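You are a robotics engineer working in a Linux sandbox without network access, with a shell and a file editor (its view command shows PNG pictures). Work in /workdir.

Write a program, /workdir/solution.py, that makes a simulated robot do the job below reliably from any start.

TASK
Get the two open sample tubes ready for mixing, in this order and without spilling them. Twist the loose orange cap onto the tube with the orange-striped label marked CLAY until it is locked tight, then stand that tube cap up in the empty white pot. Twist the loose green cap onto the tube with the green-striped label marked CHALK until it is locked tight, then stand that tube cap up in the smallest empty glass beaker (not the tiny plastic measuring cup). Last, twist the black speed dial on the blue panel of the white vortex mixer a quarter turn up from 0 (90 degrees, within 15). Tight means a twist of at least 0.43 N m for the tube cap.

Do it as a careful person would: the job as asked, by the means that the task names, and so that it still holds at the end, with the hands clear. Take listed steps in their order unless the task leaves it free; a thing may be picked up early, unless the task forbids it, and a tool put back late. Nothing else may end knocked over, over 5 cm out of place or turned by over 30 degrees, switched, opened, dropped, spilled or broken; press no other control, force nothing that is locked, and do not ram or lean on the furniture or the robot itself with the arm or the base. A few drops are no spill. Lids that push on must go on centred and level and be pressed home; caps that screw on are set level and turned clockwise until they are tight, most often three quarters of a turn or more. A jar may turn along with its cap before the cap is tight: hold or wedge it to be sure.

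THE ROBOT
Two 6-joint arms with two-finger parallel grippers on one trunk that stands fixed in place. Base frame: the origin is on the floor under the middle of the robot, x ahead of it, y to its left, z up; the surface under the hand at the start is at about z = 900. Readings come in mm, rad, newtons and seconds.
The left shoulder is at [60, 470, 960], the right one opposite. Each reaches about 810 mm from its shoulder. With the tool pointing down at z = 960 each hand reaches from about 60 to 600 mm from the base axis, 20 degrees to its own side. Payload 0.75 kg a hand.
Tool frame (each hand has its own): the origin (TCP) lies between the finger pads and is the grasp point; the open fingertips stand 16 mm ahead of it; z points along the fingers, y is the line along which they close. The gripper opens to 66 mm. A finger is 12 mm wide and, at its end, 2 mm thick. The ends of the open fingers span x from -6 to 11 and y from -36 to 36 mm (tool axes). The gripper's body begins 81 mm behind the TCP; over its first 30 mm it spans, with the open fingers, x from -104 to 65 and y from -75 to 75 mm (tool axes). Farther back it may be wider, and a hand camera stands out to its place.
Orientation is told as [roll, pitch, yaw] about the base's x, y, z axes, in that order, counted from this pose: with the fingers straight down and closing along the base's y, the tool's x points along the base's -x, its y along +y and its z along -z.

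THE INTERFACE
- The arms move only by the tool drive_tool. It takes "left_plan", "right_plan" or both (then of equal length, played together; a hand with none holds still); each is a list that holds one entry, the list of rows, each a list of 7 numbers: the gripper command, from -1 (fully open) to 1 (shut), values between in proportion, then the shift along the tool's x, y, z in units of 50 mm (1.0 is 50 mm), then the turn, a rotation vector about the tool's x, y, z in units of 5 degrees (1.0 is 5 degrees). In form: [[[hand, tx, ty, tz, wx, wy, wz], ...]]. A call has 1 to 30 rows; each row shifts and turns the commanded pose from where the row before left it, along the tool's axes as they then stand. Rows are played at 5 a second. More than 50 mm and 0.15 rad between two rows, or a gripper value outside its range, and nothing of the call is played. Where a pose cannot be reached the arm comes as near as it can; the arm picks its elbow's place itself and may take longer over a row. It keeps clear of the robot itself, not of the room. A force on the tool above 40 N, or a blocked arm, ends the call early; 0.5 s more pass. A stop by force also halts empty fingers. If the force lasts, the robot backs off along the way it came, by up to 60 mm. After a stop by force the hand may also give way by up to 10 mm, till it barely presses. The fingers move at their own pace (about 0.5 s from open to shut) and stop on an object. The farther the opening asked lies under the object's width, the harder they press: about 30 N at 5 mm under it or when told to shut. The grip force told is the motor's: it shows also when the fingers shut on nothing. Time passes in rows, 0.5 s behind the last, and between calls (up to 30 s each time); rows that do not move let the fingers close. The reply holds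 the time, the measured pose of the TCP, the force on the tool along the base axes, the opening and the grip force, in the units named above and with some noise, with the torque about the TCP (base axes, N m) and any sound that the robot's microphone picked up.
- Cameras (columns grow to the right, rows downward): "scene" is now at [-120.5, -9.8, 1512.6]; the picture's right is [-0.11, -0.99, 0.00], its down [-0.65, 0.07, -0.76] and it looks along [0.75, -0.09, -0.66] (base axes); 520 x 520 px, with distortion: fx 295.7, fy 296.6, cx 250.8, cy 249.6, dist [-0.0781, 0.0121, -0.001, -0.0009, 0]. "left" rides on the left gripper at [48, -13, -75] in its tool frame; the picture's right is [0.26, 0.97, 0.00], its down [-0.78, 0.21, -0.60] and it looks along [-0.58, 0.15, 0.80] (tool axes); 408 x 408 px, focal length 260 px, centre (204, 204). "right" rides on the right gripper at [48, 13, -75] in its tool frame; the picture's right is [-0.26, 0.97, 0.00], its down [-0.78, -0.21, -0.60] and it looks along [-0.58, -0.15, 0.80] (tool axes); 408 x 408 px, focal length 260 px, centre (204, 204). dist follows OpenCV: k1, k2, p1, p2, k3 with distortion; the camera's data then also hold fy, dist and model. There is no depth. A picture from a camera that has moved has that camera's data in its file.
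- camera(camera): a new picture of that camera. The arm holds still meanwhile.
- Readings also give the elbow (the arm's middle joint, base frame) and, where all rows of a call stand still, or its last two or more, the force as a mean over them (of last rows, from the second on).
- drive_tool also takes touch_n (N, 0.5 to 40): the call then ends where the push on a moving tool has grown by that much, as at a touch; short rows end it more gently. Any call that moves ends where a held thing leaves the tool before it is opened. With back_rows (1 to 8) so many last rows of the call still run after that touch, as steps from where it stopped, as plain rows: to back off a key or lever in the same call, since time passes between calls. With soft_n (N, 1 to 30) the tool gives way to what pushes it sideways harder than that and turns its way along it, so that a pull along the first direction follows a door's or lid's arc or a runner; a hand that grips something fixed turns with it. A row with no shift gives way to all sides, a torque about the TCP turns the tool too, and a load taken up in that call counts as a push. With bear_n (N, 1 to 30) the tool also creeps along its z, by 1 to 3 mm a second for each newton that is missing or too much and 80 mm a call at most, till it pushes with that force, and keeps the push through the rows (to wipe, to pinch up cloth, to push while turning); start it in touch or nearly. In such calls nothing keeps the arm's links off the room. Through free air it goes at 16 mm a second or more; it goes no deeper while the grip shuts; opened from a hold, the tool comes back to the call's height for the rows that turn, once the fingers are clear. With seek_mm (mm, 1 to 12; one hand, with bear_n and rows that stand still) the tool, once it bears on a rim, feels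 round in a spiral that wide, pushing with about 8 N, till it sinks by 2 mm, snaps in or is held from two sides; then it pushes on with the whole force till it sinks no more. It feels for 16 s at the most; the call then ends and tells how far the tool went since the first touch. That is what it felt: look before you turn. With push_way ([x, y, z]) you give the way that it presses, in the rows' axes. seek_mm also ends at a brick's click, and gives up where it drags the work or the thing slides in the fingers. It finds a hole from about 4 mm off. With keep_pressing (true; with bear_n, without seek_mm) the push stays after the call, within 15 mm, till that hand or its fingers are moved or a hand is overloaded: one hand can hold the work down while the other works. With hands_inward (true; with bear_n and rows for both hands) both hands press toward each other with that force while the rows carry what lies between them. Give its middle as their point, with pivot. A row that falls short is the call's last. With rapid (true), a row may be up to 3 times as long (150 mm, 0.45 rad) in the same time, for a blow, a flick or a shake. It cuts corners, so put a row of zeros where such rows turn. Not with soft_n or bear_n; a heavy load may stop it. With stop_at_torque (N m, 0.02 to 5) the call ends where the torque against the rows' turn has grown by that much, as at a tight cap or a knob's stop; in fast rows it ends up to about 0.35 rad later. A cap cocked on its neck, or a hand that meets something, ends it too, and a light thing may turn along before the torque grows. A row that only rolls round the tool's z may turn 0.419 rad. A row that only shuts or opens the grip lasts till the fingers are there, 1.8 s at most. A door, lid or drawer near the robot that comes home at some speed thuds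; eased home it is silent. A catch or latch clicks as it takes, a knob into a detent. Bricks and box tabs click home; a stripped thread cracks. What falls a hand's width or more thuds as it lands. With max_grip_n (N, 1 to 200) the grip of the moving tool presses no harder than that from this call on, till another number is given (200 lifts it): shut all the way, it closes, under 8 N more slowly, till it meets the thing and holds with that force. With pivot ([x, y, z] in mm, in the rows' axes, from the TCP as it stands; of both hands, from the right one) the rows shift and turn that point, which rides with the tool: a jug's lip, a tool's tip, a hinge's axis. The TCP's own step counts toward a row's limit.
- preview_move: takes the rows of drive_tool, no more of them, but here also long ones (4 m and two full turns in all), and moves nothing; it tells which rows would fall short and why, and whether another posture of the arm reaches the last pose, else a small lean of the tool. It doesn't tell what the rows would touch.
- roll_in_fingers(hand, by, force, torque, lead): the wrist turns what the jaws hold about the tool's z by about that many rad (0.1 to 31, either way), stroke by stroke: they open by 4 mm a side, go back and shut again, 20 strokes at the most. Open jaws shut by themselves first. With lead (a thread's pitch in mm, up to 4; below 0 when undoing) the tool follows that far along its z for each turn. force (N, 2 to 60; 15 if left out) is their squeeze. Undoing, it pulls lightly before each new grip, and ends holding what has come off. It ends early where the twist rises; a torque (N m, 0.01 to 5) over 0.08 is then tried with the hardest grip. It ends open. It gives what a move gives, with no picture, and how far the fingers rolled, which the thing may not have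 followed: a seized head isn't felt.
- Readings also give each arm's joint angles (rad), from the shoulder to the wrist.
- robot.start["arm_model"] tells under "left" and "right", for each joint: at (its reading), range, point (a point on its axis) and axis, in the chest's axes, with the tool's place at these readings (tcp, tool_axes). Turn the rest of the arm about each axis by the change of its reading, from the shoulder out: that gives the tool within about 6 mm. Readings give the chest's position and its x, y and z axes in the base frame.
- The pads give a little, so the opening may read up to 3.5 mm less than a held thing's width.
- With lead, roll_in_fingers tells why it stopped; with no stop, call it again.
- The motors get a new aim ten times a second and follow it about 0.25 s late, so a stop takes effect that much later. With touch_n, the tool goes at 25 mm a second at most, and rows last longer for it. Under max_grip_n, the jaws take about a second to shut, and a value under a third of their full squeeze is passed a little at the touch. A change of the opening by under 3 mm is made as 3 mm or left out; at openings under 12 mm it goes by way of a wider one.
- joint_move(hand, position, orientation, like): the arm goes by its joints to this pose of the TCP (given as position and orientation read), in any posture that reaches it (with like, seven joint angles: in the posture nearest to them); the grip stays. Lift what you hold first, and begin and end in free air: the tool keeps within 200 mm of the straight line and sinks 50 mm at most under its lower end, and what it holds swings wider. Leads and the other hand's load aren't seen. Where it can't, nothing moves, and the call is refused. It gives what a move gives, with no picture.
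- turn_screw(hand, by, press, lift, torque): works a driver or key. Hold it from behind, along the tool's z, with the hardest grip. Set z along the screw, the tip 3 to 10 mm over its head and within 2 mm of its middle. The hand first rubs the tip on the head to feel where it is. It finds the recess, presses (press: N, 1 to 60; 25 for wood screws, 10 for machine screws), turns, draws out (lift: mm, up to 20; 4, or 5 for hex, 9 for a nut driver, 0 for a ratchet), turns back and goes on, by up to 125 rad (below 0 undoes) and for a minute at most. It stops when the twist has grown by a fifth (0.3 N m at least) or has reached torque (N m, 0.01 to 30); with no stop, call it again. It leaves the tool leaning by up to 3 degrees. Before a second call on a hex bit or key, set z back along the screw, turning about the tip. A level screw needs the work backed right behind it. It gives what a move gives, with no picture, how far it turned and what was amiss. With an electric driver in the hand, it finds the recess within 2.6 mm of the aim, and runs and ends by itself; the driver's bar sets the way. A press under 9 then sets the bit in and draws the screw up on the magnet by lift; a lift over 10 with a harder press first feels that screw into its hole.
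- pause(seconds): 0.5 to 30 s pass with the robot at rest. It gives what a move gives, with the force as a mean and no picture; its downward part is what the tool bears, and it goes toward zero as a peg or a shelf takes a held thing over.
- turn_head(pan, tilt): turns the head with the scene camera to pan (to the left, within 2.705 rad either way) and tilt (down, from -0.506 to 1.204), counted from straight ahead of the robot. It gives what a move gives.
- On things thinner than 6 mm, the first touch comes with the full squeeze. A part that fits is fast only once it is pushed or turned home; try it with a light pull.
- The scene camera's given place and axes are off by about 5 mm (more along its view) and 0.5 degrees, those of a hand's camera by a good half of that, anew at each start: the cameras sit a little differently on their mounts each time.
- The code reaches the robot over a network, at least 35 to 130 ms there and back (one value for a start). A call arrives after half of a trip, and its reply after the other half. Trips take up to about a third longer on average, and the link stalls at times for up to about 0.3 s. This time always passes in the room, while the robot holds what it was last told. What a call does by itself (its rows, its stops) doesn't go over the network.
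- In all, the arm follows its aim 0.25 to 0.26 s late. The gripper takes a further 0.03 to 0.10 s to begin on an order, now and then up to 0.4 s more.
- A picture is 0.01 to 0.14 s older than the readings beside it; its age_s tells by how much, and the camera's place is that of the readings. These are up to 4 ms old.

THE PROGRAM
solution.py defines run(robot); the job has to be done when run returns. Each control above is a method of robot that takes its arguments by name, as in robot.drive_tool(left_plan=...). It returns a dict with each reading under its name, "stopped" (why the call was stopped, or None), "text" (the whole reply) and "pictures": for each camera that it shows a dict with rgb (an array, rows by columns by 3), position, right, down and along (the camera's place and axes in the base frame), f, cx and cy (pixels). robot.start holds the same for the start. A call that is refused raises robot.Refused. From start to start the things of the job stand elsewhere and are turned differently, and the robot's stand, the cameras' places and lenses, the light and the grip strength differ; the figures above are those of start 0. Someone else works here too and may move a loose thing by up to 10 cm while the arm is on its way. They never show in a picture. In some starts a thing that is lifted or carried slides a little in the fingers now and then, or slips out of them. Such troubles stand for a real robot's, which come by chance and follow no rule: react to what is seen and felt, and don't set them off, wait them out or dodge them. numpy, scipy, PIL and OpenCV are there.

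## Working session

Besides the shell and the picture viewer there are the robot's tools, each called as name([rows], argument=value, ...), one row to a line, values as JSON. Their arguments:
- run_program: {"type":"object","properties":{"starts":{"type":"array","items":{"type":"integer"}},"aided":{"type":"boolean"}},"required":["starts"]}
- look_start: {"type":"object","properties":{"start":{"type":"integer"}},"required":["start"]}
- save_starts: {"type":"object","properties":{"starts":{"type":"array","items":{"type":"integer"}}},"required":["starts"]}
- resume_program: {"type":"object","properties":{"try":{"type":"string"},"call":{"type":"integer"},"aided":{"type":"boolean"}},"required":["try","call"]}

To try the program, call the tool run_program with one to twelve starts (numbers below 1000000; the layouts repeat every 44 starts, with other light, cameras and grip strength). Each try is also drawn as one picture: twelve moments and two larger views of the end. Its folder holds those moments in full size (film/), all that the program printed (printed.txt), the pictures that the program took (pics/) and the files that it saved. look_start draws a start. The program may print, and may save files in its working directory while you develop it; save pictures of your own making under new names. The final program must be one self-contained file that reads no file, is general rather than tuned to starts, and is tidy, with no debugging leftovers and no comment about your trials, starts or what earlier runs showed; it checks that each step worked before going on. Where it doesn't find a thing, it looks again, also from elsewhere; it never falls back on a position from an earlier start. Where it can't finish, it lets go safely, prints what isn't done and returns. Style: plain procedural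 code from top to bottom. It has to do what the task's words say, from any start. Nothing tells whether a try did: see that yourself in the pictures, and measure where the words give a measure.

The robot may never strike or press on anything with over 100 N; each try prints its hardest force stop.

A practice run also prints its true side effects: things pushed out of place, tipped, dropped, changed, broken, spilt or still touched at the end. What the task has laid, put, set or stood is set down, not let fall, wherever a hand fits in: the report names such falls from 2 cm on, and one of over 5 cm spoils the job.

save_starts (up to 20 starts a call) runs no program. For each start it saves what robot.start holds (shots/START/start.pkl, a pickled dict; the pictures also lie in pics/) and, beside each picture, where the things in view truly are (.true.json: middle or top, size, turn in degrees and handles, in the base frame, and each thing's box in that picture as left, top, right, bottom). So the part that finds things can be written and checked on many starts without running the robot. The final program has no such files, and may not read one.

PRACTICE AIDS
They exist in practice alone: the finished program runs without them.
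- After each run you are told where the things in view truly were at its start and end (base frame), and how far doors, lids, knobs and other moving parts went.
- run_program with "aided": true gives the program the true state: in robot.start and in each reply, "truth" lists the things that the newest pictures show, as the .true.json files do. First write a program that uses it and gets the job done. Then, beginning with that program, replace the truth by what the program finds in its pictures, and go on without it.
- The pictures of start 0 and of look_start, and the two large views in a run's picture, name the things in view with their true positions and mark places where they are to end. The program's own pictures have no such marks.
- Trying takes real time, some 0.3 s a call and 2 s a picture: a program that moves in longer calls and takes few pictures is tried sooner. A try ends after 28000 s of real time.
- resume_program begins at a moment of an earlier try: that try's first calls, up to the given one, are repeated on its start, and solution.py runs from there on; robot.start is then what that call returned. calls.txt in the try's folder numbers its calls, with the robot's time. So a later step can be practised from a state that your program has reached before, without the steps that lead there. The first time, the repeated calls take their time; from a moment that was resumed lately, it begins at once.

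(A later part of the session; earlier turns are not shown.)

```bash
cd /workdir; cat src/d_survey.py src/e_plan.py src/y_note.py
```

```text
# ---------------------------------------------------------------- surveying the bench

CELL = 5.0
GRID = np.stack(np.meshgrid(np.arange(100, 900, CELL), np.arange(-800, 800, CELL), [TABLE], indexing="ij"), -1)[:, :, 0]


def disc(radius):
    return cv2.getStructuringElement(cv2.MORPH_ELLIPSE, (2 * radius + 1,) * 2)


def bare_table(view):
    """Mask of the pixels that show the bare table top."""
    ahead = np.round(project(view, GRID[50:100, 100:220].reshape(-1, 3)))
    colours = cv2.GaussianBlur(view["colours"], (0, 0), 0.9)
    detail = (colours - cv2.GaussianBlur(view["colours"], (0, 0), 2.0)).mean(2)
    rough = np.sqrt(cv2.GaussianBlur(detail ** 2, (0, 0), 1.2))
    usual = np.median(sample(colours, ahead), 0)
    plain = ((rough < 0.003 + 2 * np.median(sample(rough, ahead)))
             & (abs((colours - usual).mean(2)) < 0.35) & (np.ptp(colours - usual, axis=2) < 0.08))
    plain = cv2.morphologyEx(plain.astype(np.uint8), cv2.MORPH_OPEN, disc(2))
    labels = cv2.connectedComponents(plain, connectivity=4)[1].astype(np.float32)
    bare = (labels == np.bincount(sample(labels, ahead).astype(int))[1:].argmax() + 1).astype(np.float32)
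    return cv2.dilate(bare, disc(2))


def silhouette(view, name, margin):
    """Mask of the pixels that a thing covers, with a margin in mm."""
    radius, height = SIZES[form(name)]
    foot = state["places"][name]
    hull = project(view, np.vstack([circle(foot, radius + margin), circle(foot + height * UP, radius + margin)]))
    return cv2.fillConvexPoly(np.zeros(view["grey"].shape, np.uint8), cv2.convexHull(hull.astype(np.int32)), 1) > 0


def leads_in(view, kind):
    """The places within reach where a picture best shows a kind of thing, with their scores."""
    feet = np.stack(np.meshgrid(np.arange(state["edge"], 860, 4.0), np.arange(-560, 560, 2.5), [TABLE]), -1).reshape(-1, 3)
    feet = feet[np.minimum(span("left", feet.T), span("right", feet.T)) < 800]
    feet = feet[sample(view["open"], project(view, feet + 10 * UP)) > 0.5]
    hue = hues(view)
    if kind in PATTERNS:
        middle = cv2.dilate(painted(hue, PATTERNS[kind][0][0]), disc(2))
        feet = feet[sample(middle, project(view, feet + PATTERNS[kind][0][1].mean(0))) > 0.3]
        return peaks(resemblance(view, hue, kind, feet), feet, 40, 3) if len(feet) else []
    pale = cv2.GaussianBlur(hue[..., 0], (0, 0), 1.5)
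    feet = feet[sample(pale, project(view, feet + 15 * UP)) > -0.55]
    shape = SHAPES["distant " + kind if view["dist"] is not None else kind]
    detail, width = (relief(view, 0.6), 1.1) if view["dist"] is not None else (relief(view, 1.3), 2.2)
    scores = [evidence(view, detail, width, shape, part, 0 * part + UP) for part in np.array_split(feet, 40)]
    return peaks(np.concatenate(scores), feet, 40, 8)


def warmth(view, foot, tip):
    """Above 0 for the orange stripe and brown clay in a tube, below 0 for the green stripe and chalk."""
    foot, axis = (a[0] for a in apparent(view, np.r_[foot, tip][None]))
    body = np.vstack([circle(foot + height * axis, radius) for height in range(5, 75, 2) for radius in (6, 11)])
    around = circle(foot + 30 * axis, 45)
    hue = hues(view)
    return np.clip(sample(hue, project(view, body))[:, 1] - np.median(sample(hue, project(view, around))[:, 1]), -0.1, 0.1).mean()


def inspect(place):
    """A slanting picture of a place on the table, from the nearer hand."""
    hand = min(HANDS, key=lambda h: span(h, place))
    axes = tool_axes(outward(hand, place) + (0.3 if hand == "left" else -0.3), 0.6, np.pi)
    point = at_height(place, 1135) - 165 * unit(at_height(axes[:, 2], 0))
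    park(other(hand))
    go_to(hand, point, axes)
    view = look(hand)
    rise(hand)
    return view


def confirm(kind, lead):
    """Look closely at a lead; gives the thing's place and warmth, or None if it is something else."""
    view = inspect(lead)
    if kind in PATTERNS:
        found = [(score, foot) for score, foot in leads_in(view, kind) if np.linalg.norm(foot - lead) < 45]
        (score, foot), tip = found[0] if found else (0, lead), np.zeros(2)
    else:
        score, foot, tip = fit_upright(view, SHAPES[kind], lead + 3 * UP, 36)
    note("confirm", kind, view, score, foot, tip, warmth(view, foot, tip))
    if score < SURE.get(kind, 0.4) or any(np.linalg.norm(foot - other) < 30 for other in state["places"].values()):
        return None
    return lead if np.linalg.norm(foot - lead) < 30 else at_height(foot, TABLE), warmth(view, foot, tip)


def find(kind, missing, scene):
    """Find the missing things of a kind: follow up the scene picture's leads, then search the bench."""
    found, tried = [], list(state["places"].values())
    for lookout in [None] + LOOKOUTS:
        if len(found) == len(missing):
            break
        for score, lead in leads_in(scene if lookout is None else inspect(np.array(lookout)), kind)[:5]:
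            if len(found) < len(missing) and score > 0.3 and all(np.linalg.norm(lead - other) > 36 for other in tried):
                note("lead", kind, score, lead)
                thing = (lead, 0) if kind in PATTERNS and score > 0.6 else confirm(kind, lead)
                tried.append(lead)
                if thing and all(np.linalg.norm(thing[0] - other[0]) > 30 for other in found):
                    found.append(thing)
    if len(found) < len(missing):
        raise Trouble("can't find the " + " and the ".join(missing))
    for name, (place, _) in zip(missing, sorted(found, key=lambda thing: -thing[1])):
        state["places"][name] = place


def map_clutter(view, bare):
    """Points that fill what else may stand on the table, as high as the scene picture allows."""
    hidden = (bare < 0.5).astype(np.uint8)
    for name in state["places"]:
        if name != "dial":
            hidden[silhouette(view, name, 18)] = 0
    hidden = cv2.morphologyEx(hidden, cv2.MORPH_OPEN, disc(3)).astype(np.float32)
    columns, points = GRID[::2, ::2].reshape(-1, 3), []
    columns = columns[columns[:, 0] > state["edge"] + 20]
    for height in range(0, 105, 10):
        columns = columns[sample(hidden, project(view, columns + height * UP)) > 0.5]
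        points.append(columns + height * UP)
    return np.vstack(points)


def survey():
    """Park the hands, bring the places of all things up to date and map the clutter."""
    park(*HANDS)
    pictures = [call("camera", camera="scene")["pictures"]["scene"] for _ in range(2)]
    scene = view_of(dict(pictures[0], rgb=np.mean([picture["rgb"] for picture in pictures], 0)))
    bare, detail = bare_table(scene), relief(scene, 0.9)
    state["edge"] = GRID[np.argmax(sample(bare, project(scene, GRID[:, 100:220])).mean(1) > 0.5), 0, 0]
    wanted = [name for name in THINGS if name not in state["done"]]
    for name in wanted:
        if name in state["places"] and name != "dial":
            area = silhouette(scene, name, 3)
            note("same", name, np.corrcoef(detail[area], state["detail"][area])[0, 1])
            if np.corrcoef(detail[area], state["detail"][area])[0, 1] < 0.6:
                del state["places"][name]
    state["detail"] = detail
    kinds = {name: "tube" if form(name) == "tube" else name for name in wanted if name not in state["places"]}
    for kind in dict.fromkeys(kinds.values()):
        find(kind, [name for name in kinds if kinds[name] == kind], scene)
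    state["clutter"] = cKDTree(map_clutter(scene, bare))
    note("survey", scene)


SURE = {"tube": 0.42, "pot": 0.6, "beaker": 0.36}
LOOKOUTS = [(x, y, TABLE) for y in (-300, -100, 100, 300) for x in (640, 430)]
# ---------------------------------------------------------------- planning
# A stance is (hand, veer, dip, roll): the tool heads `veer` off the line from its shoulder.
# A route is a list of poses (point, axes) joined by straight lines.

OPENING = 58.0
ENOUGH_ROOM = 22.0
HOPELESS = 100.0
GRASPS = {"cap": (6.5, 12), "tube": (92, 0), "capped tube": (107.5, 3)}    # height, distance ahead of the TCP
HOLD_HEIGHT, HOLD_DIP = 68.0, 0.08
VEERS = (0.3, -0.3, 0.55, -0.55, 0.8, -0.8)
ROLLS = tuple(sorted(np.arange(-2.75, 2.8, 0.25), key=abs))

FINGER_BALLS = np.array([[4, 3, 10, 7], [2, 6, -6, 11], [8, 10, -26, 13], [-8, 10, -26, 13],
                         [14, 14, -50, 16], [-14, 14, -50, 16], [0, 14, -72, 18]]) + [0, OPENING / 2, 0, 0]
HAND_BALLS = np.vstack([FINGER_BALLS, FINGER_BALLS * [1, -1, 1, 1], [[0, y, -95, 20] for y in range(-60, 61, 24)],
                        [[51, 13, -87, 17], [51, -13, -87, 17], [-55, 0, -126, 23], [-92, 0, -126, 23]],
                        [[0, 0, z, 42] for z in (-140, -172, -205)]])


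def axes_at(stance, point):
    hand, veer, dip, roll = stance
    return tool_axes(outward(hand, point) + veer, dip, roll)


def grasp_pose(name, stance, place, back=0.0, lift=0.0):
    """The pose that grasps a thing at a place, drawn back along the tool or lifted."""
    height, ahead = GRASPS[form(name)]
    axes = axes_at(stance, place)
    return place + (height + lift) * UP - (ahead + back) * axes[:, 2], axes


def reach_route(name, stance, place):
    """The two poses to look at a thing from, and the grasp."""
    if stance[2] < 1.5:
        return [grasp_pose(name, stance, place, back) for back in (150, 70, 0)]
    drawn_in = place + unit(at_height(SHOULDER[stance[0]] - place, 0)) * max(0, span(stance[0], place) - 505)
    return [grasp_pose(name, stance, drawn_in, 115), grasp_pose(name, stance, place, 30), grasp_pose(name, stance, place)]


def hold_pose(stance, place, back=0.0, lift=0.0):
    axes = axes_at(stance, place)
    return place + (HOLD_HEIGHT + lift) * UP - back * unit(at_height(axes[:, 2], 0)), axes


def deliver_route(tube, stance, vessel, place):
    """From where the hand looks at a vessel, over its mouth, down into it and back along the tool."""
    above = grasp_pose(tube, stance, place, lift=SIZES[vessel][1] + 16)
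    before = above[0] - 65 * unit(at_height(above[1][:, 2], 0)), above[1]
    return [before, above, grasp_pose(tube, stance, place, lift=4), grasp_pose(tube, stance, place, 45, 10)]


def arm_balls(hand, q):
    """Balls (x, y, z, radius) that enclose a hand and its forearm."""
    point, axes, elbow = forward(hand, q)
    forearm = elbow + np.outer([0.3, 0.5, 0.7, 0.85], point - HAND_LENGTH * axes[:, 2] - elbow)
    return np.vstack([np.c_[point + HAND_BALLS[:, :3] @ axes.T, HAND_BALLS[:, 3]], np.c_[forearm, [42] * 4]])


def thing_balls(name, foot):
    """Balls that enclose a standing thing."""
    radius, height = SIZES[form(name)]
    heights = np.linspace(height - 0.8 * radius, min(height - 0.8 * radius, radius), 5)
    return np.c_[foot + np.outer(heights, UP), [1.1 * radius] * 5]


def things_but(*names):
    return np.vstack([thing_balls(name, foot) for name, foot in state["places"].items() if name not in names + ("dial",)])


def room(hand, route, obstacles, load=None):
    """Least margin in mm that an arm keeps along a route: to things, to the table and to its own limits.

    An empty hand comes down onto the route from high up."""
    q, least, balls = None, ENOUGH_ROOM, []
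    for point, axes in route:
        last, q = q, inverse(hand, point, axes, q)
        if q is None or (last is not None and abs(q - last).max() > 1.3):
            return -ENOUGH_ROOM
        stretch = np.linalg.norm(point - HAND_LENGTH * axes[:, 2] - SHOULDER[hand])
        least = min(least, 2 * (602 - stretch), 150 * min((q - JOINT_LOW).min(), (JOINT_HIGH - q).min(), abs(q[4]) - 0.05))
        if load:
            height, ahead = GRASPS[form(load)]
            balls.append(np.vstack([arm_balls(hand, q), thing_balls(load, point + ahead * axes[:, 2] - height * UP)]))
        else:
            balls += [arm_balls(hand, q - [0, 0.3, 0, 0, 0, 0])] * (last is None) + [arm_balls(hand, q)]
    bodies = np.array(balls)[:, 2 * len(FINGER_BALLS):len(HAND_BALLS)]
    least = min(least, (bodies[..., 2] - bodies[..., 3]).min() - TABLE + 14)
    balls = np.vstack([np.linspace(a, b, int(abs(a - b).max() / 20) + 2).reshape(-1, 4) for a, b in zip(balls, balls[1:])])
    balls = balls[balls[:, 2] - balls[:, 3] < (obstacles[:, 2] + obstacles[:, 3]).max() + ENOUGH_ROOM]
    if least < 0 or not len(balls):
        return least
    apart = cdist(balls[:, :3], obstacles[:, :3]) - obstacles[:, 3] - balls[:, 3:]
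    clutter = (state["clutter"].query(balls[:, :3], distance_upper_bound=60)[0] - balls[:, 3]).min()
    return min(least, apart.min(), clutter + 10 if clutter > 0 else 10 + 0.3 * clutter)


def cramp(*margins):
    """The cost of working with so little room."""
    return (ENOUGH_ROOM - min(margins)) ** 2 / 20 + HOPELESS * (min(margins) < 0)


def cheapest(options, cost, enough=0.5):
    """The cheapest of some options, listed by preference, and its cost."""
    best = (None, np.inf)
    for rank, option in enumerate(options):
        if best[1] < 0.1 * rank + enough:
            break
        best = min(best, (option, cost(option) + 0.1 * rank), key=lambda pair: pair[1])
    return best


def plan_shift(name, spot):
    """The best stance for carrying a thing low over the table to a spot, and its cost."""
    ends, others = (state["places"][name], spot), things_but(name)

    def cost(stance):
        total = cramp(room(stance[0], [grasp_pose(name, stance, end, lift=18) for end in ends], others, name))
        for end in ends:
            if total < HOPELESS:
                total = max(total, cramp(room(stance[0], reach_route(name, stance, end), others)))
        return total

    dips = (1.25, 1.0) if form(name) == "cap" else (0.9, 0.7, 0.5)
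    return cheapest([(hand, veer, dip, np.pi) for dip in dips for hand in HANDS for veer in VEERS
                     if max(span(hand, end) for end in ends) < 585 + 200 * np.cos(dip)], cost)


def plan_fetch(cap, place, capper, others):
    """The best stance for taking a cap from straight above, and its cost."""
    stances = [(capper, 0.0, np.pi / 2, roll) for roll in ROLLS if span(capper, place) < 570]
    return cheapest(stances, lambda stance: cramp(room(capper, reach_route(cap, stance, place), others)))


def plan_hold(tube, cap, spot, capper):
    """The best stance for holding a tube at a spot while the other hand twists, and its cost."""
    holder, others = other(capper), things_but(tube, cap)
    if span(capper, spot) > 530 or span(holder, spot) > 780:
        return None, np.inf
    twisting = min(room(capper, [(spot + height * UP, axes_at((capper, 0, np.pi / 2, roll), spot)) for height in (142, 116)], others)
                   for roll in (-1.6, -0.8, 0, 0.8))
    return cheapest([(holder, veer, HOLD_DIP, 0.0) for veer in (0.0,) + VEERS],
                    lambda stance: cramp(twisting, room(holder, [hold_pose(stance, spot, 65, 12), hold_pose(stance, spot, -14)], others)))


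def free_spots(name):
    """Spots on the bare table where a thing could be put, nearest first."""
    spots = np.array([[x, y, TABLE] for x in np.arange(state["edge"] + 55, 600, 25) for y in range(-350, 351, 25)])
    others = things_but(name)
    apart = (cdist(spots[:, :2], others[:, :2]) - others[:, 3]).min(1)
    spots = spots[(apart > 55) & (state["clutter"].query(spots)[0] > 45)]
    return spots[np.argsort(np.linalg.norm(spots - state["places"][name], axis=1))]


def plan_cap(tube, cap, capper):
    """How a hand best gets the cap: (cost, stance for fetching it, or else a spot and stance to carry it to first)."""
    if tube in state["capped"]:
        return 0, None, None
    place, others = state["places"][cap], things_but(cap)
    fetch, cost = plan_fetch(cap, place, capper, others)
    best = cost, fetch, None
    for spot in free_spots(cap):
        cost = 7 + np.linalg.norm(spot - place) / 60
        if cost > min(best[0], 12 + np.linalg.norm(place - SHOULDER[capper]) / 60):
            break
        cost += 2 * plan_fetch(cap, spot, capper, others)[1]
        if cost < min(best[0], 20):
            shift, shifting = plan_shift(cap, spot)
            best = min(best, (cost + shifting, None, (cap, shift, spot)), key=lambda plan: plan[0])
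    return best


def plan_capping(tube, cap):
    """The cheapest way to cap a tube: (a thing to carry elsewhere first or None, holding stance, fetching stance)."""
    place, best = state["places"][tube], (HOPELESS,)
    caps = {capper: plan_cap(tube, cap, capper) for capper in HANDS}
    for spot in [place] + list(free_spots(tube)):
        moving = 0 if spot is place else 10 + np.linalg.norm(spot - place) / 40
        for capper, (fetching, fetch, errand) in caps.items():
            cost = moving + min(fetching, 40 if moving else np.inf)
            if cost < best[0]:
                hold, holding = plan_hold(tube, cap, spot, capper)
                cost += holding * (2 if moving else 1)
            if cost < best[0] and moving:
                shift, shifting = plan_shift(tube, spot)
                cost, errand = cost + shifting, (tube, shift, spot)
            if cost < best[0]:
                best = cost, errand, hold, fetch
    note("plan", best)
    if best[0] >= HOPELESS:
        raise Trouble(f"there is no room to cap the {tube}")
    return best[1:]


def plan_delivery(tube, vessel):
    """The best stances for taking a capped tube and for standing it in a vessel."""
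    spot, target = state["places"][tube], state["places"][vessel]
    others, around = things_but(tube, vessel), things_but(tube)
    best = (HOPELESS,)
    for rank, dip in enumerate((0.7, 0.55, 0.4, 0.28, 0.9)):
        for hand in HANDS:
            stances = [(hand, veer, dip, np.pi) for veer in VEERS]
            for put in stances:
                route = deliver_route(tube, put, vessel, target)
                cost = 0.3 * rank + cramp(room(hand, route[:3], others, tube), room(hand, route[:1:-1], others))
                for take in stances if cost < best[0] else ():
                    carry = [grasp_pose(tube, take, spot, lift=lift) for lift in (0, SIZES[vessel][1] + 16)] + route[:1]
                    total = cost + cramp(room(hand, reach_route(tube, take, spot), around), room(hand, carry, around, tube))
                    best = min(best, (total, take, put), key=lambda plan: plan[0])
    note("plan", best)
    if best[0] >= HOPELESS:
        raise Trouble(f"there is no way to bring the {tube} to the {vessel}")
    return best[1:]
def note(*a): pass
```

```bash
cd /workdir; cat dev/harness.py exp/common.py; cat exp/e5.py; cat tools/evalplan.py dev/mock.py dev/data.py tools/tagpics.py tools/mont.py
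```

```text
import pickle, numpy as np
np.set_printoptions(suppress=True,linewidth=170,precision=2)
class Log:
    def __init__(s,robot): s.r=robot; s.log=[('start',{},robot.start)]; s.start=robot.start; s.Refused=robot.Refused
    def __getattr__(s,n):
        def f(**k):
            r=getattr(s.r,n)(**k); s.log.append((n,k,r)); return r
        return f
    def save(s): pickle.dump(s.log,open('log.pkl','wb'))
def init(robot):
    robot=Log(robot); state.update(robot=robot,reading=robot.start,way={h:np.zeros(6) for h in HANDS},grip={h:(-1.0 if robot.start[h+'_finger_gap']>60 else 1.0) for h in HANDS}); return robot
def show(h,tag=''):
    r=state['reading']; print(tag,round(r['clock'],1),h[0],r[h+'_position'],r[h+'_orientation'],r[h+'_ft_force'],r[h+'_ft_torque'],r[h+'_finger_gap'],r[h+'_finger_force'],r['stopped'] or '')
def tr(name,near):
    T=[t for t in state['reading']['truth'] if t['name']==name]
    if not T: return dict(centre=[0,0,0],yaw=0,tilt=0)
    return min(T,key=lambda t:np.linalg.norm(np.array(t['centre'][:2])-near[:2]))
def ts(t): return f"{t['centre']} yaw {t['yaw']} tilt {t['tilt']}"
def extra(r):
    return [l for l in r['text'].split('\n') if not l.startswith(('left_','right_','chest','head','clock'))]
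def st(tag,C='left',H='right',tube=np.array([351,158,955.])):
    r=state['reading']; c,t=tr('tube cap',tube),tr('sample tube',tube); print(tag,round(r['clock'],1),r[C+'_position'],'F',r[C+'_ft_force'][2],'T',r[C+'_ft_torque'][2],r[H+'_ft_torque'][2],'gap',r[C+'_finger_gap'],'q7',r[C+'_joint angles'][6],'|',[int(v) for v in c['centre']],c['yaw'],c['tilt'],[int(v) for v in t['centre']],t['yaw'],t['tilt'],*[e[:250] for e in extra(r) if 'joints allow' not in e])
def look(C='left'):
    call('camera',camera=C); call('pause',seconds=.5)
    tube=np.array([351,158,955.]); return tr('tube cap',tube),tr('sample tube',tube)
def s2(tag):
    r=state['reading']; tube=np.array([351,158,955.]); c,t=tr('tube cap',tube),tr('sample tube',tube)
    print(tag,'T %.2f %.2f'%(r['left_ft_torque'][2],r['right_ft_torque'][2]),'F',r['left_ft_force'][2],r['right_ft_force'][2],'g',r['left_finger_gap'],r['right_finger_gap'],'rel',int((c['yaw']-t['yaw'])%360),'tube',[int(v) for v in t['centre']],int(t['yaw']),t['tilt'],[e[:60] for e in extra(r) if 'joints allow' not in e] or '')
def init(robot):
    robot=Log(robot); state.update(robot=robot,reading=robot.start,way={h:np.zeros(6) for h in HANDS},grip={h:(-1.0 if robot.start[h+'_finger_gap']>60 else 1.0) for h in HANDS}); return robot
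def show(h,tag=''):
    r=state['reading']; print(tag,round(r['clock'],1),h[0],r[h+'_position'],r[h+'_orientation'],r[h+'_ft_force'],r[h+'_ft_torque'],r[h+'_finger_gap'],r[h+'_finger_force'],r['stopped'] or '')
def tr(name,near):
    T=[t for t in state['reading']['truth'] if t['name']==name]
    if not T: return dict(centre=[0,0,0],yaw=0,tilt=0)
    return min(T,key=lambda t:np.linalg.norm(np.array(t['centre'][:2])-near[:2]))
def ts(t): return f"{t['centre']} yaw {t['yaw']} tilt {t['tilt']}"
def extra(r):
    return [l for l in r['text'].split('\n') if not l.startswith(('left_','right_','chest','head','clock'))]
def st(tag,C='left',H='right',tube=np.array([351,158,955.])):
    r=state['reading']; c,t=tr('tube cap',tube),tr('sample tube',tube); print(tag,round(r['clock'],1),r[C+'_position'],'F',r[C+'_ft_force'][2],'T',r[C+'_ft_torque'][2],r[H+'_ft_torque'][2],'gap',r[C+'_finger_gap'],'q7',r[C+'_joint angles'][6],'|',[int(v) for v in c['centre']],c['yaw'],c['tilt'],[int(v) for v in t['centre']],t['yaw'],t['tilt'],*[e[:250] for e in extra(r) if 'joints allow' not in e])
def look(C='left'):
    call('camera',camera=C); call('pause',seconds=.5)
    tube=np.array([351,158,955.]); return tr('tube cap',tube),tr('sample tube',tube)
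def s2(tag):
    r=state['reading']; tube=np.array([351,158,955.]); c,t=tr('tube cap',tube),tr('sample tube',tube)
    print(tag,'T %.2f %.2f'%(r['left_ft_torque'][2],r['right_ft_torque'][2]),'F',r['left_ft_force'][2],r['right_ft_force'][2],'g',r['left_finger_gap'],r['right_finger_gap'],'rel',int((c['yaw']-t['yaw'])%360),'tube',[int(v) for v in t['centre']],int(t['yaw']),t['tilt'],[e[:60] for e in extra(r) if 'joints allow' not in e] or '')
from data import layout
def nearer(p): return min(HANDS,key=lambda h:span(h,p))
def park(h): swing(h,np.array([280,400 if h=='left' else -400,1200.]),tool_axes(-0.3 if h=='left' else 0.3,1.4))
def pic(h,tag,**k):
    r=call('camera',camera=h); r['tag']=(tag,k,state['reading'])
def run(robot):
    import os
    lay=layout(int(os.getcwd().split('start')[-1]))
    robot=init(robot)
    try:
        for h in HANDS: park(h); pic(h,'park')
        call('turn_head',pan=0,tilt=0.75)
        for k in range(3): pic('scene','scene')
        for h in HANDS:
            side=1 if h=='left' else -1
            for name,P in (('clay',lay['tubes'][0]),('chalk',lay['tubes'][1]),('pot',lay['pot']),('beaker',lay['beaker'])):
                if nearer(P)!=h: continue
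                try:
                    tube=name in('clay','chalk')
                    A=tool_axes(outward(h,P)+0.3*side,0.9 if tube else 0.42,np.pi); fw=unit(A[:,2]*[1,1,0])
                    swing(h,at_height(P,1190)-fw*130,A); pic(h,name,far=2)
                    if tube:
                        move(h,at_height(P,1000)-A[:,2]*100,A,within=5); pic(h,name,far=1)
                        move(h,at_height(P,1000)-A[:,2]*48,A,within=4); pic(h,name,far=0)
                    else:
                        move(h,at_height(P,1125)-fw*60,A,within=5); pic(h,name,far=1)
                        move(h,at_height(P,1125),A,within=5); pic(h,name,far=0)
                    move(h,at_height(P,1190)-fw*130,A,within=20)
                except (Trouble,robot.Refused) as e: print(name,h,str(e)[:100])
            for name in('orange','green'):
                P=lay[name]
                if nearer(P)!=h: continue
                try:
                    A=tool_axes(outward(h,P),np.pi/2,0.5)
                    swing(h,at_height(P,1180)-unit(np.r_[P-SHOULDER[h][:2],0])*70,tool_axes(outward(h,P),1.3,0.5)); move(h,at_height(P,1040),A,within=5); pic(h,name,far=1)
                    if min(np.linalg.norm(P-t) for t in lay['tubes'])>120: move(h,at_height(P,945),A,within=3); pic(h,name,far=0); move(h,at_height(P,1040),A,within=20)
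                    move(h,at_height(P,1180)-unit(np.r_[P-SHOULDER[h][:2],0])*70,tool_axes(outward(h,P),1.3,0.5),within=20)
                except (Trouble,robot.Refused) as e: print(name,h,str(e)[:100])
            if h=='left':
                try:
                    D=at_height(lay['dial'],953); A=tool_axes(0,0.63,np.pi*0.75)
                    swing(h,D-A[:,2]*150+[0,0,130],A); move(h,D-A[:,2]*150+[0,0,30],A,within=5); pic(h,'dial',far=1)
                    move(h,D-A[:,2]*150+[0,0,130],A,within=20)
                except (Trouble,robot.Refused) as e: print('dial',h,str(e)[:100])
            park(h)
            set_grip(h,30); pic(h,'grip30'); set_grip(h,0); pic(h,'grip0'); print(h,state['reading'][h+'_finger_force']); set_grip(h,66)
    finally: robot.save()
import sys;sys.path.insert(0,'/workdir/tools')
from scenemean import *
np.set_printoptions(precision=0)
SC={s%44:p for s,p in scenes()}
def setup(s):
    l=layout(s); P=lambda q:np.r_[q,900.]
    # clutter from a pictured layout, shifted with the bench
    r=s if s in SC else 2; lr=layout(r); v=S.view_of(SC[r]); bare=S.bare_table(v)
    pl=lambda l:{'pot':P(l['pot']),'beaker':P(l['beaker']),'CLAY tube':P(l['tubes'][0]),'CHALK tube':P(l['tubes'][1]),'orange cap':P(l['orange']),'green cap':P(l['green']),'dial':P(l['dial'])}
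    S.state.update(places=pl(lr),capped=set(),done=set()); S.state['edge']=S.GRID[np.argmax(S.sample(bare,S.project(v,S.GRID[:,100:220])).mean(1)>.5),0,0]
    d=np.r_[l['shift']-lr['shift'],0]; S.state['clutter']=S.cKDTree(S.map_clutter(v,bare)+d); S.state['edge']+=d[0]; S.state['places']=pl(l)
def one(s):
    setup(s); out=f'{s:2d}'; t=time.time(); PL=S.state['places']; costs=[]
    S.note=lambda k,b,*a:costs.append(b[0])
    for tube,cap,ves in S.JOBS:
        try:
            out+=' || '
            for it in range(4):
                errand,hold,fetch=S.plan_capping(tube,cap)
                if errand: n,st,spot=errand; out+=f'{n.split()[1][0].upper()}{np.linalg.norm(spot-PL[n]):.0f}({costs[-1]:.0f}) '; PL[n]=spot
                else: out+=f'{hold[0][0]}{hold[1]} {PL[tube][0]:.0f},{PL[tube][1]:.0f}({costs[-1]:.0f}) '; break
            del PL[cap]; S.state['capped'].add(tube); here=PL[tube]; 
            try: a,b=S.plan_delivery(tube,ves); out+=f'D {a[0][0]} {b[2]}({costs[-1]:.0f})'
            finally: PL[tube]=PL[ves]+[0,0,7]
        except S.Trouble as e: out+=str(e)[9:22]
    return out+' %.0fs'%(time.time()-t)
if __name__=='__main__': print('\n'.join(Pool(2).map(one,list(map(int,sys.argv[1:])) or range(44),1)))
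import sys,pickle,runpy,copy,numpy as np
from scipy.spatial.transform import Rotation as Rot
class Refused(Exception): pass
class Mock:
    Refused=Refused
    def __init__(s,G,start):
        s.G=G; s.start=pickle.load(open(f'/workdir/shots/{start}/start.pkl','rb')); s.r=dict(s.start); s.t=0
        s.r['truth']=[dict(name=n,centre=c,yaw=0,tilt=0) for n,c in (('tube cap',[350,70,1021]),('sample tube',[359,153,955]))]
        s.q={};s.cmd={}
        for h in('left','right'):
            q=np.delete(s.r[h+'_joint angles'],2); s.q[h]=q*[-1,1,1,-1,1,-1] if h=='left' else q
            s.cmd[h]=G['forward'](h,s.q[h]-G['give'](s.q[h])[0])[:2]
    def setq(s,h):
        qc=s.G['inverse'](h,*s.cmd[h],s.q[h])
        if qc is None: print('MOCK: unreachable command',h,s.cmd[h][0]); return
        sag,drag=s.G['give'](qc); s.q[h]=np.clip(s.q[h],qc+sag-drag,qc+sag+drag)
    def reply(s):
        r=dict(s.r); r['clock']=s.t; r['stopped']=None; r['text']=''
        for h,q in s.q.items():
            p,R,_=s.G['forward'](h,q); r[h+'_position']=p.round(1).tolist(); r[h+'_orientation']=Rot.from_matrix(R@np.diag([-1.,1,-1])).as_euler('xyz').round(3).tolist()
            r[h+'_joint angles']=np.insert(q*[-1,1,1,-1,1,-1] if h=='left' else q,2,0).tolist()
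        return r
    def drive_tool(s,left_plan=None,right_plan=None,**k):
        for h,pl in(('left',left_plan),('right',right_plan)):
            if pl:
                assert 1<=len(pl[0])<=30
                for row in pl[0]:
                    assert np.linalg.norm(row[1:4])<=1 and np.radians(5*np.linalg.norm(row[4:]))<=(0.15 if any(row[1:6]) else .419),row
                    p,R=s.cmd[h]; s.cmd[h]=(p+R@np.array(row[1:4])*50,R@Rot.from_rotvec(np.radians(np.array(row[4:])*5)).as_matrix()); s.setq(h); s.t+=.2
                    s.r[h+'_finger_gap']=33*(1-row[0])
        s.t+=.5; return s.reply()
    def joint_move(s,hand,position,orientation,like=None):
        s.cmd[hand]=(np.array(position),Rot.from_euler('xyz',orientation).as_matrix()@np.diag([-1.,1,-1]))
        q=np.delete(like,2); s.q[hand]=q*[-1,1,1,-1,1,-1] if hand=='left' else q; s.setq(hand); s.t+=2; return s.reply()
    def __getattr__(s,n): return lambda **k:s.reply()
if __name__=='__main__':
    import os; os.makedirs(f'/workdir/tmp/x_start{sys.argv[1]}',exist_ok=True); os.chdir(f'/workdir/tmp/x_start{sys.argv[1]}'); sys.path.insert(0,'/workdir'); import solution
    solution.run(Mock(vars(solution),int(sys.argv[1])))
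import pickle,json,numpy as np,sys
sys.path.insert(0,'/workdir/dev')
L0=pickle.load(open('/workdir/dev/layouts0.pkl','rb'))
def layout(s):
    l=L0[s%44]; d=np.array(l['dial'][0],float)
    return dict(tubes=[np.array(t,float) for t in sorted(l['tubes'],key=lambda p:p[1])],pot=np.array(l['pot'][0],float),beaker=np.array(l['beaker'][0],float),dial=d,green=d+[-243,-88],orange=d+[-243,-248],shift=d-[593,158])
def shot(s,cam='scene'):
    st=pickle.load(open(f'/workdir/shots/{s}/start.pkl','rb'))
    return st['pictures'][cam],json.load(open(f'/workdir/shots/{s}/pics/000_{cam}.true.json'))['things']
import sys,pickle,glob,cv2,numpy as np
def tagged(pattern='/workdir/runs/024_start*'):
    for d in sorted(glob.glob(pattern)):
        s=int(d.split('start')[-1])
        for n,k,r in pickle.load(open(d+'/log.pkl','rb')):
            if 'tag' in r: yield s,r['tag'][0],r['tag'][1].get('far'),k['camera'],r['pictures'][k['camera']],r['tag'][2]
def grid(ims,cols,out='/workdir/tmp/a.png'):
    ims=list(ims)
    while len(ims)%cols: ims.append(ims[0]*0)
    cv2.imwrite(out,np.vstack([np.hstack(ims[i:i+cols]) for i in range(0,len(ims),cols)]))
if __name__=='__main__':
    ims=[]
    for s,name,far,cam,p,rd in tagged():
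        if eval(sys.argv[1]):
            im=p['rgb'][...,::-1].copy(); cv2.putText(im,f'{s} {name} {far} {cam}',(3,14),0,.5,(0,0,255),1); ims.append(im)
    grid(ims[:int(sys.argv[3])],int(sys.argv[2]))
import sys,cv2,numpy as np
# usage: mont.py out scale cols [crop x0,y0,x1,y1|-] files...
out,sc,cols,crop=sys.argv[1],float(sys.argv[2]),int(sys.argv[3]),sys.argv[4]
ims=[]
for f in sys.argv[5:]:
    im=cv2.imread(f)
    if crop!='-':
        x0,y0,x1,y1=map(int,crop.split(',')); im=im[y0:y1,x0:x1]
    im=cv2.resize(im,None,fx=sc,fy=sc,interpolation=cv2.INTER_CUBIC if sc>=1 else cv2.INTER_AREA)
    p=f.split('/')
    cv2.putText(im,(p[-3][-14:]+'/' if len(p)>2 else '')+p[-1][:-4],(3,12),0,0.42,(0,0,255),1)
    ims.append(im)
h=max(i.shape[0] for i in ims);w=max(i.shape[1] for i in ims)
rows=(len(ims)+cols-1)//cols
M=np.zeros((rows*h,cols*w,3),np.uint8)
for k,i in enumerate(ims): M[k//cols*h:k//cols*h+i.shape[0],k%cols*w:k%cols*w+i.shape[1]]=i
cv2.imwrite(out,M)
```

View /workdir/start0/pics/000_scene.png

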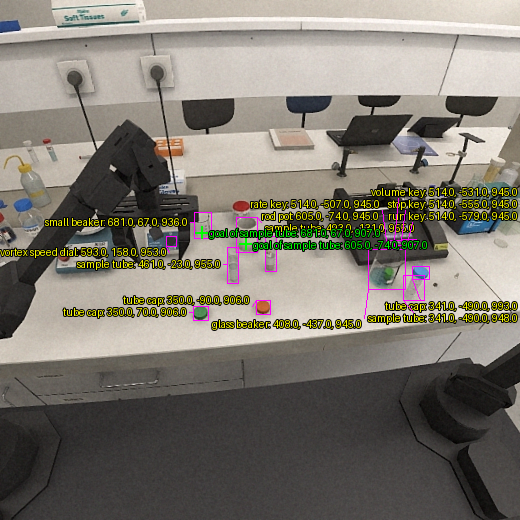

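```bash
cd /workdir; python3 tools/mont.py tmp/a.png 1.2 3 - runs/012_start12/pics/{036,038,045,071}_right.png runs/013_start12/pics/{082,099}_right.png; ls runs | tail -30; cat exp/e4.py
```

```text
002_start1
005_start0
006_start0
007_start0
008_start1
008_start2
008_start3
009_start1
009_start2
010_start12
011_start12
012_start12
013_start12
014_start12
015_start12
016_start12
017_start12
018_start12
024_start10
024_start13
024_start15
024_start2
024_start22
024_start23
024_start29
024_start30
024_start35
024_start39
024_start43
024_start6
def init(robot):
    robot=Log(robot); state.update(robot=robot,reading=robot.start,way={h:np.zeros(6) for h in HANDS},grip={h:(-1.0 if robot.start[h+'_finger_gap']>60 else 1.0) for h in HANDS}); return robot
def show(h,tag=''):
    r=state['reading']; print(tag,round(r['clock'],1),h[0],r[h+'_position'],r[h+'_orientation'],r[h+'_ft_force'],r[h+'_ft_torque'],r[h+'_finger_gap'],r[h+'_finger_force'],r['stopped'] or '')
def tr(name,near):
    T=[t for t in state['reading']['truth'] if t['name']==name]
    if not T: return dict(centre=[0,0,0],yaw=0,tilt=0)
    return min(T,key=lambda t:np.linalg.norm(np.array(t['centre'][:2])-near[:2]))
def ts(t): return f"{t['centre']} yaw {t['yaw']} tilt {t['tilt']}"
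def extra(r):
    return [l for l in r['text'].split('\n') if not l.startswith(('left_','right_','chest','head','clock'))]
def st(tag,C='left',H='right',tube=np.array([351,158,955.])):
    r=state['reading']; c,t=tr('tube cap',tube),tr('sample tube',tube); print(tag,round(r['clock'],1),r[C+'_position'],'F',r[C+'_ft_force'][2],'T',r[C+'_ft_torque'][2],r[H+'_ft_torque'][2],'gap',r[C+'_finger_gap'],'q7',r[C+'_joint angles'][6],'|',[int(v) for v in c['centre']],c['yaw'],c['tilt'],[int(v) for v in t['centre']],t['yaw'],t['tilt'],*[e[:250] for e in extra(r) if 'joints allow' not in e])
def look(C='left'):
    call('camera',camera=C); call('pause',seconds=.5)
    tube=np.array([351,158,955.]); return tr('tube cap',tube),tr('sample tube',tube)
def s2(tag):
    r=state['reading']; tube=np.array([351,158,955.]); c,t=tr('tube cap',tube),tr('sample tube',tube)
    print(tag,'T %.2f %.2f'%(r['left_ft_torque'][2],r['right_ft_torque'][2]),'F',r['left_ft_force'][2],r['right_ft_force'][2],'g',r['left_finger_gap'],r['right_finger_gap'],'rel',int((c['yaw']-t['yaw'])%360),'tube',[int(v) for v in t['centre']],int(t['yaw']),t['tilt'],[e[:60] for e in extra(r) if 'joints allow' not in e] or '')
def run(robot):
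    robot=init(robot); state['grip']={'left':1.0,'right':1.0}
    try:
        C,H='left','right'
        for h in HANDS: slacken(h)
        for name,zh,deep,opt in (('plain',968,0,{}),('deep10',968,10,{}),('deep18',968,18,{}),('deep28',968,28,{}),('push15',968,0,dict(bear_n=15)),('deep18push12',968,18,dict(bear_n=12))):
            set_grip(C,66); p,A=pose(C); move(C,at_height(p,1060),A)
            set_grip(H,66); c,t=look()
            tube=np.array(t['centre']); 
            B=tool_axes(outward(H,tube),0.08); g=at_height(tube,zh)+[11,-5,0]+B[:,2]*deep
            move(H,g,B,within=1,step=10); set_grip(H,0,max_grip_n=200); c,t=look(); call('camera',camera=H)
            A=tool_axes(outward(C,tube),np.pi/2,1.0)
            move(C,at_height(c['centre'],1060)+[-3,3,0],A); move(C,at_height(c['centre'],1016)+[-3,3,0],A,within=1); call('camera',camera=C)
            set_grip(C,0,max_grip_n=200); look()
            call('drive_tool',left_plan=[[[1,0,0,0,0,0,-1]]*5],bear_n=15); 
            call('drive_tool',left_plan=[[[1,0,0,-.1,0,0,0]]]); set_grip(C,66); set_grip(H,66);set_grip(H,0,max_grip_n=22); set_grip(C,0,max_grip_n=22); s2(name); print(state['reading']['left_finger_force'],state['reading']['right_finger_force'])
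            t=tr('sample tube',tube)
            for k in range(7):
                y0=tr('tube cap',tube)['yaw']
                r=call('drive_tool',left_plan=[[[1,0,0,0,0,0,0.4]]*(8 if k==0 else 4)],**opt); 
                if k>1: s2('  %d'%((y0-tr('tube cap',tube)['yaw'])%360))
                if r['stopped'] or (t['yaw']-tr('sample tube',tube)['yaw']+90)%360>100: break
    finally: robot.save()
```

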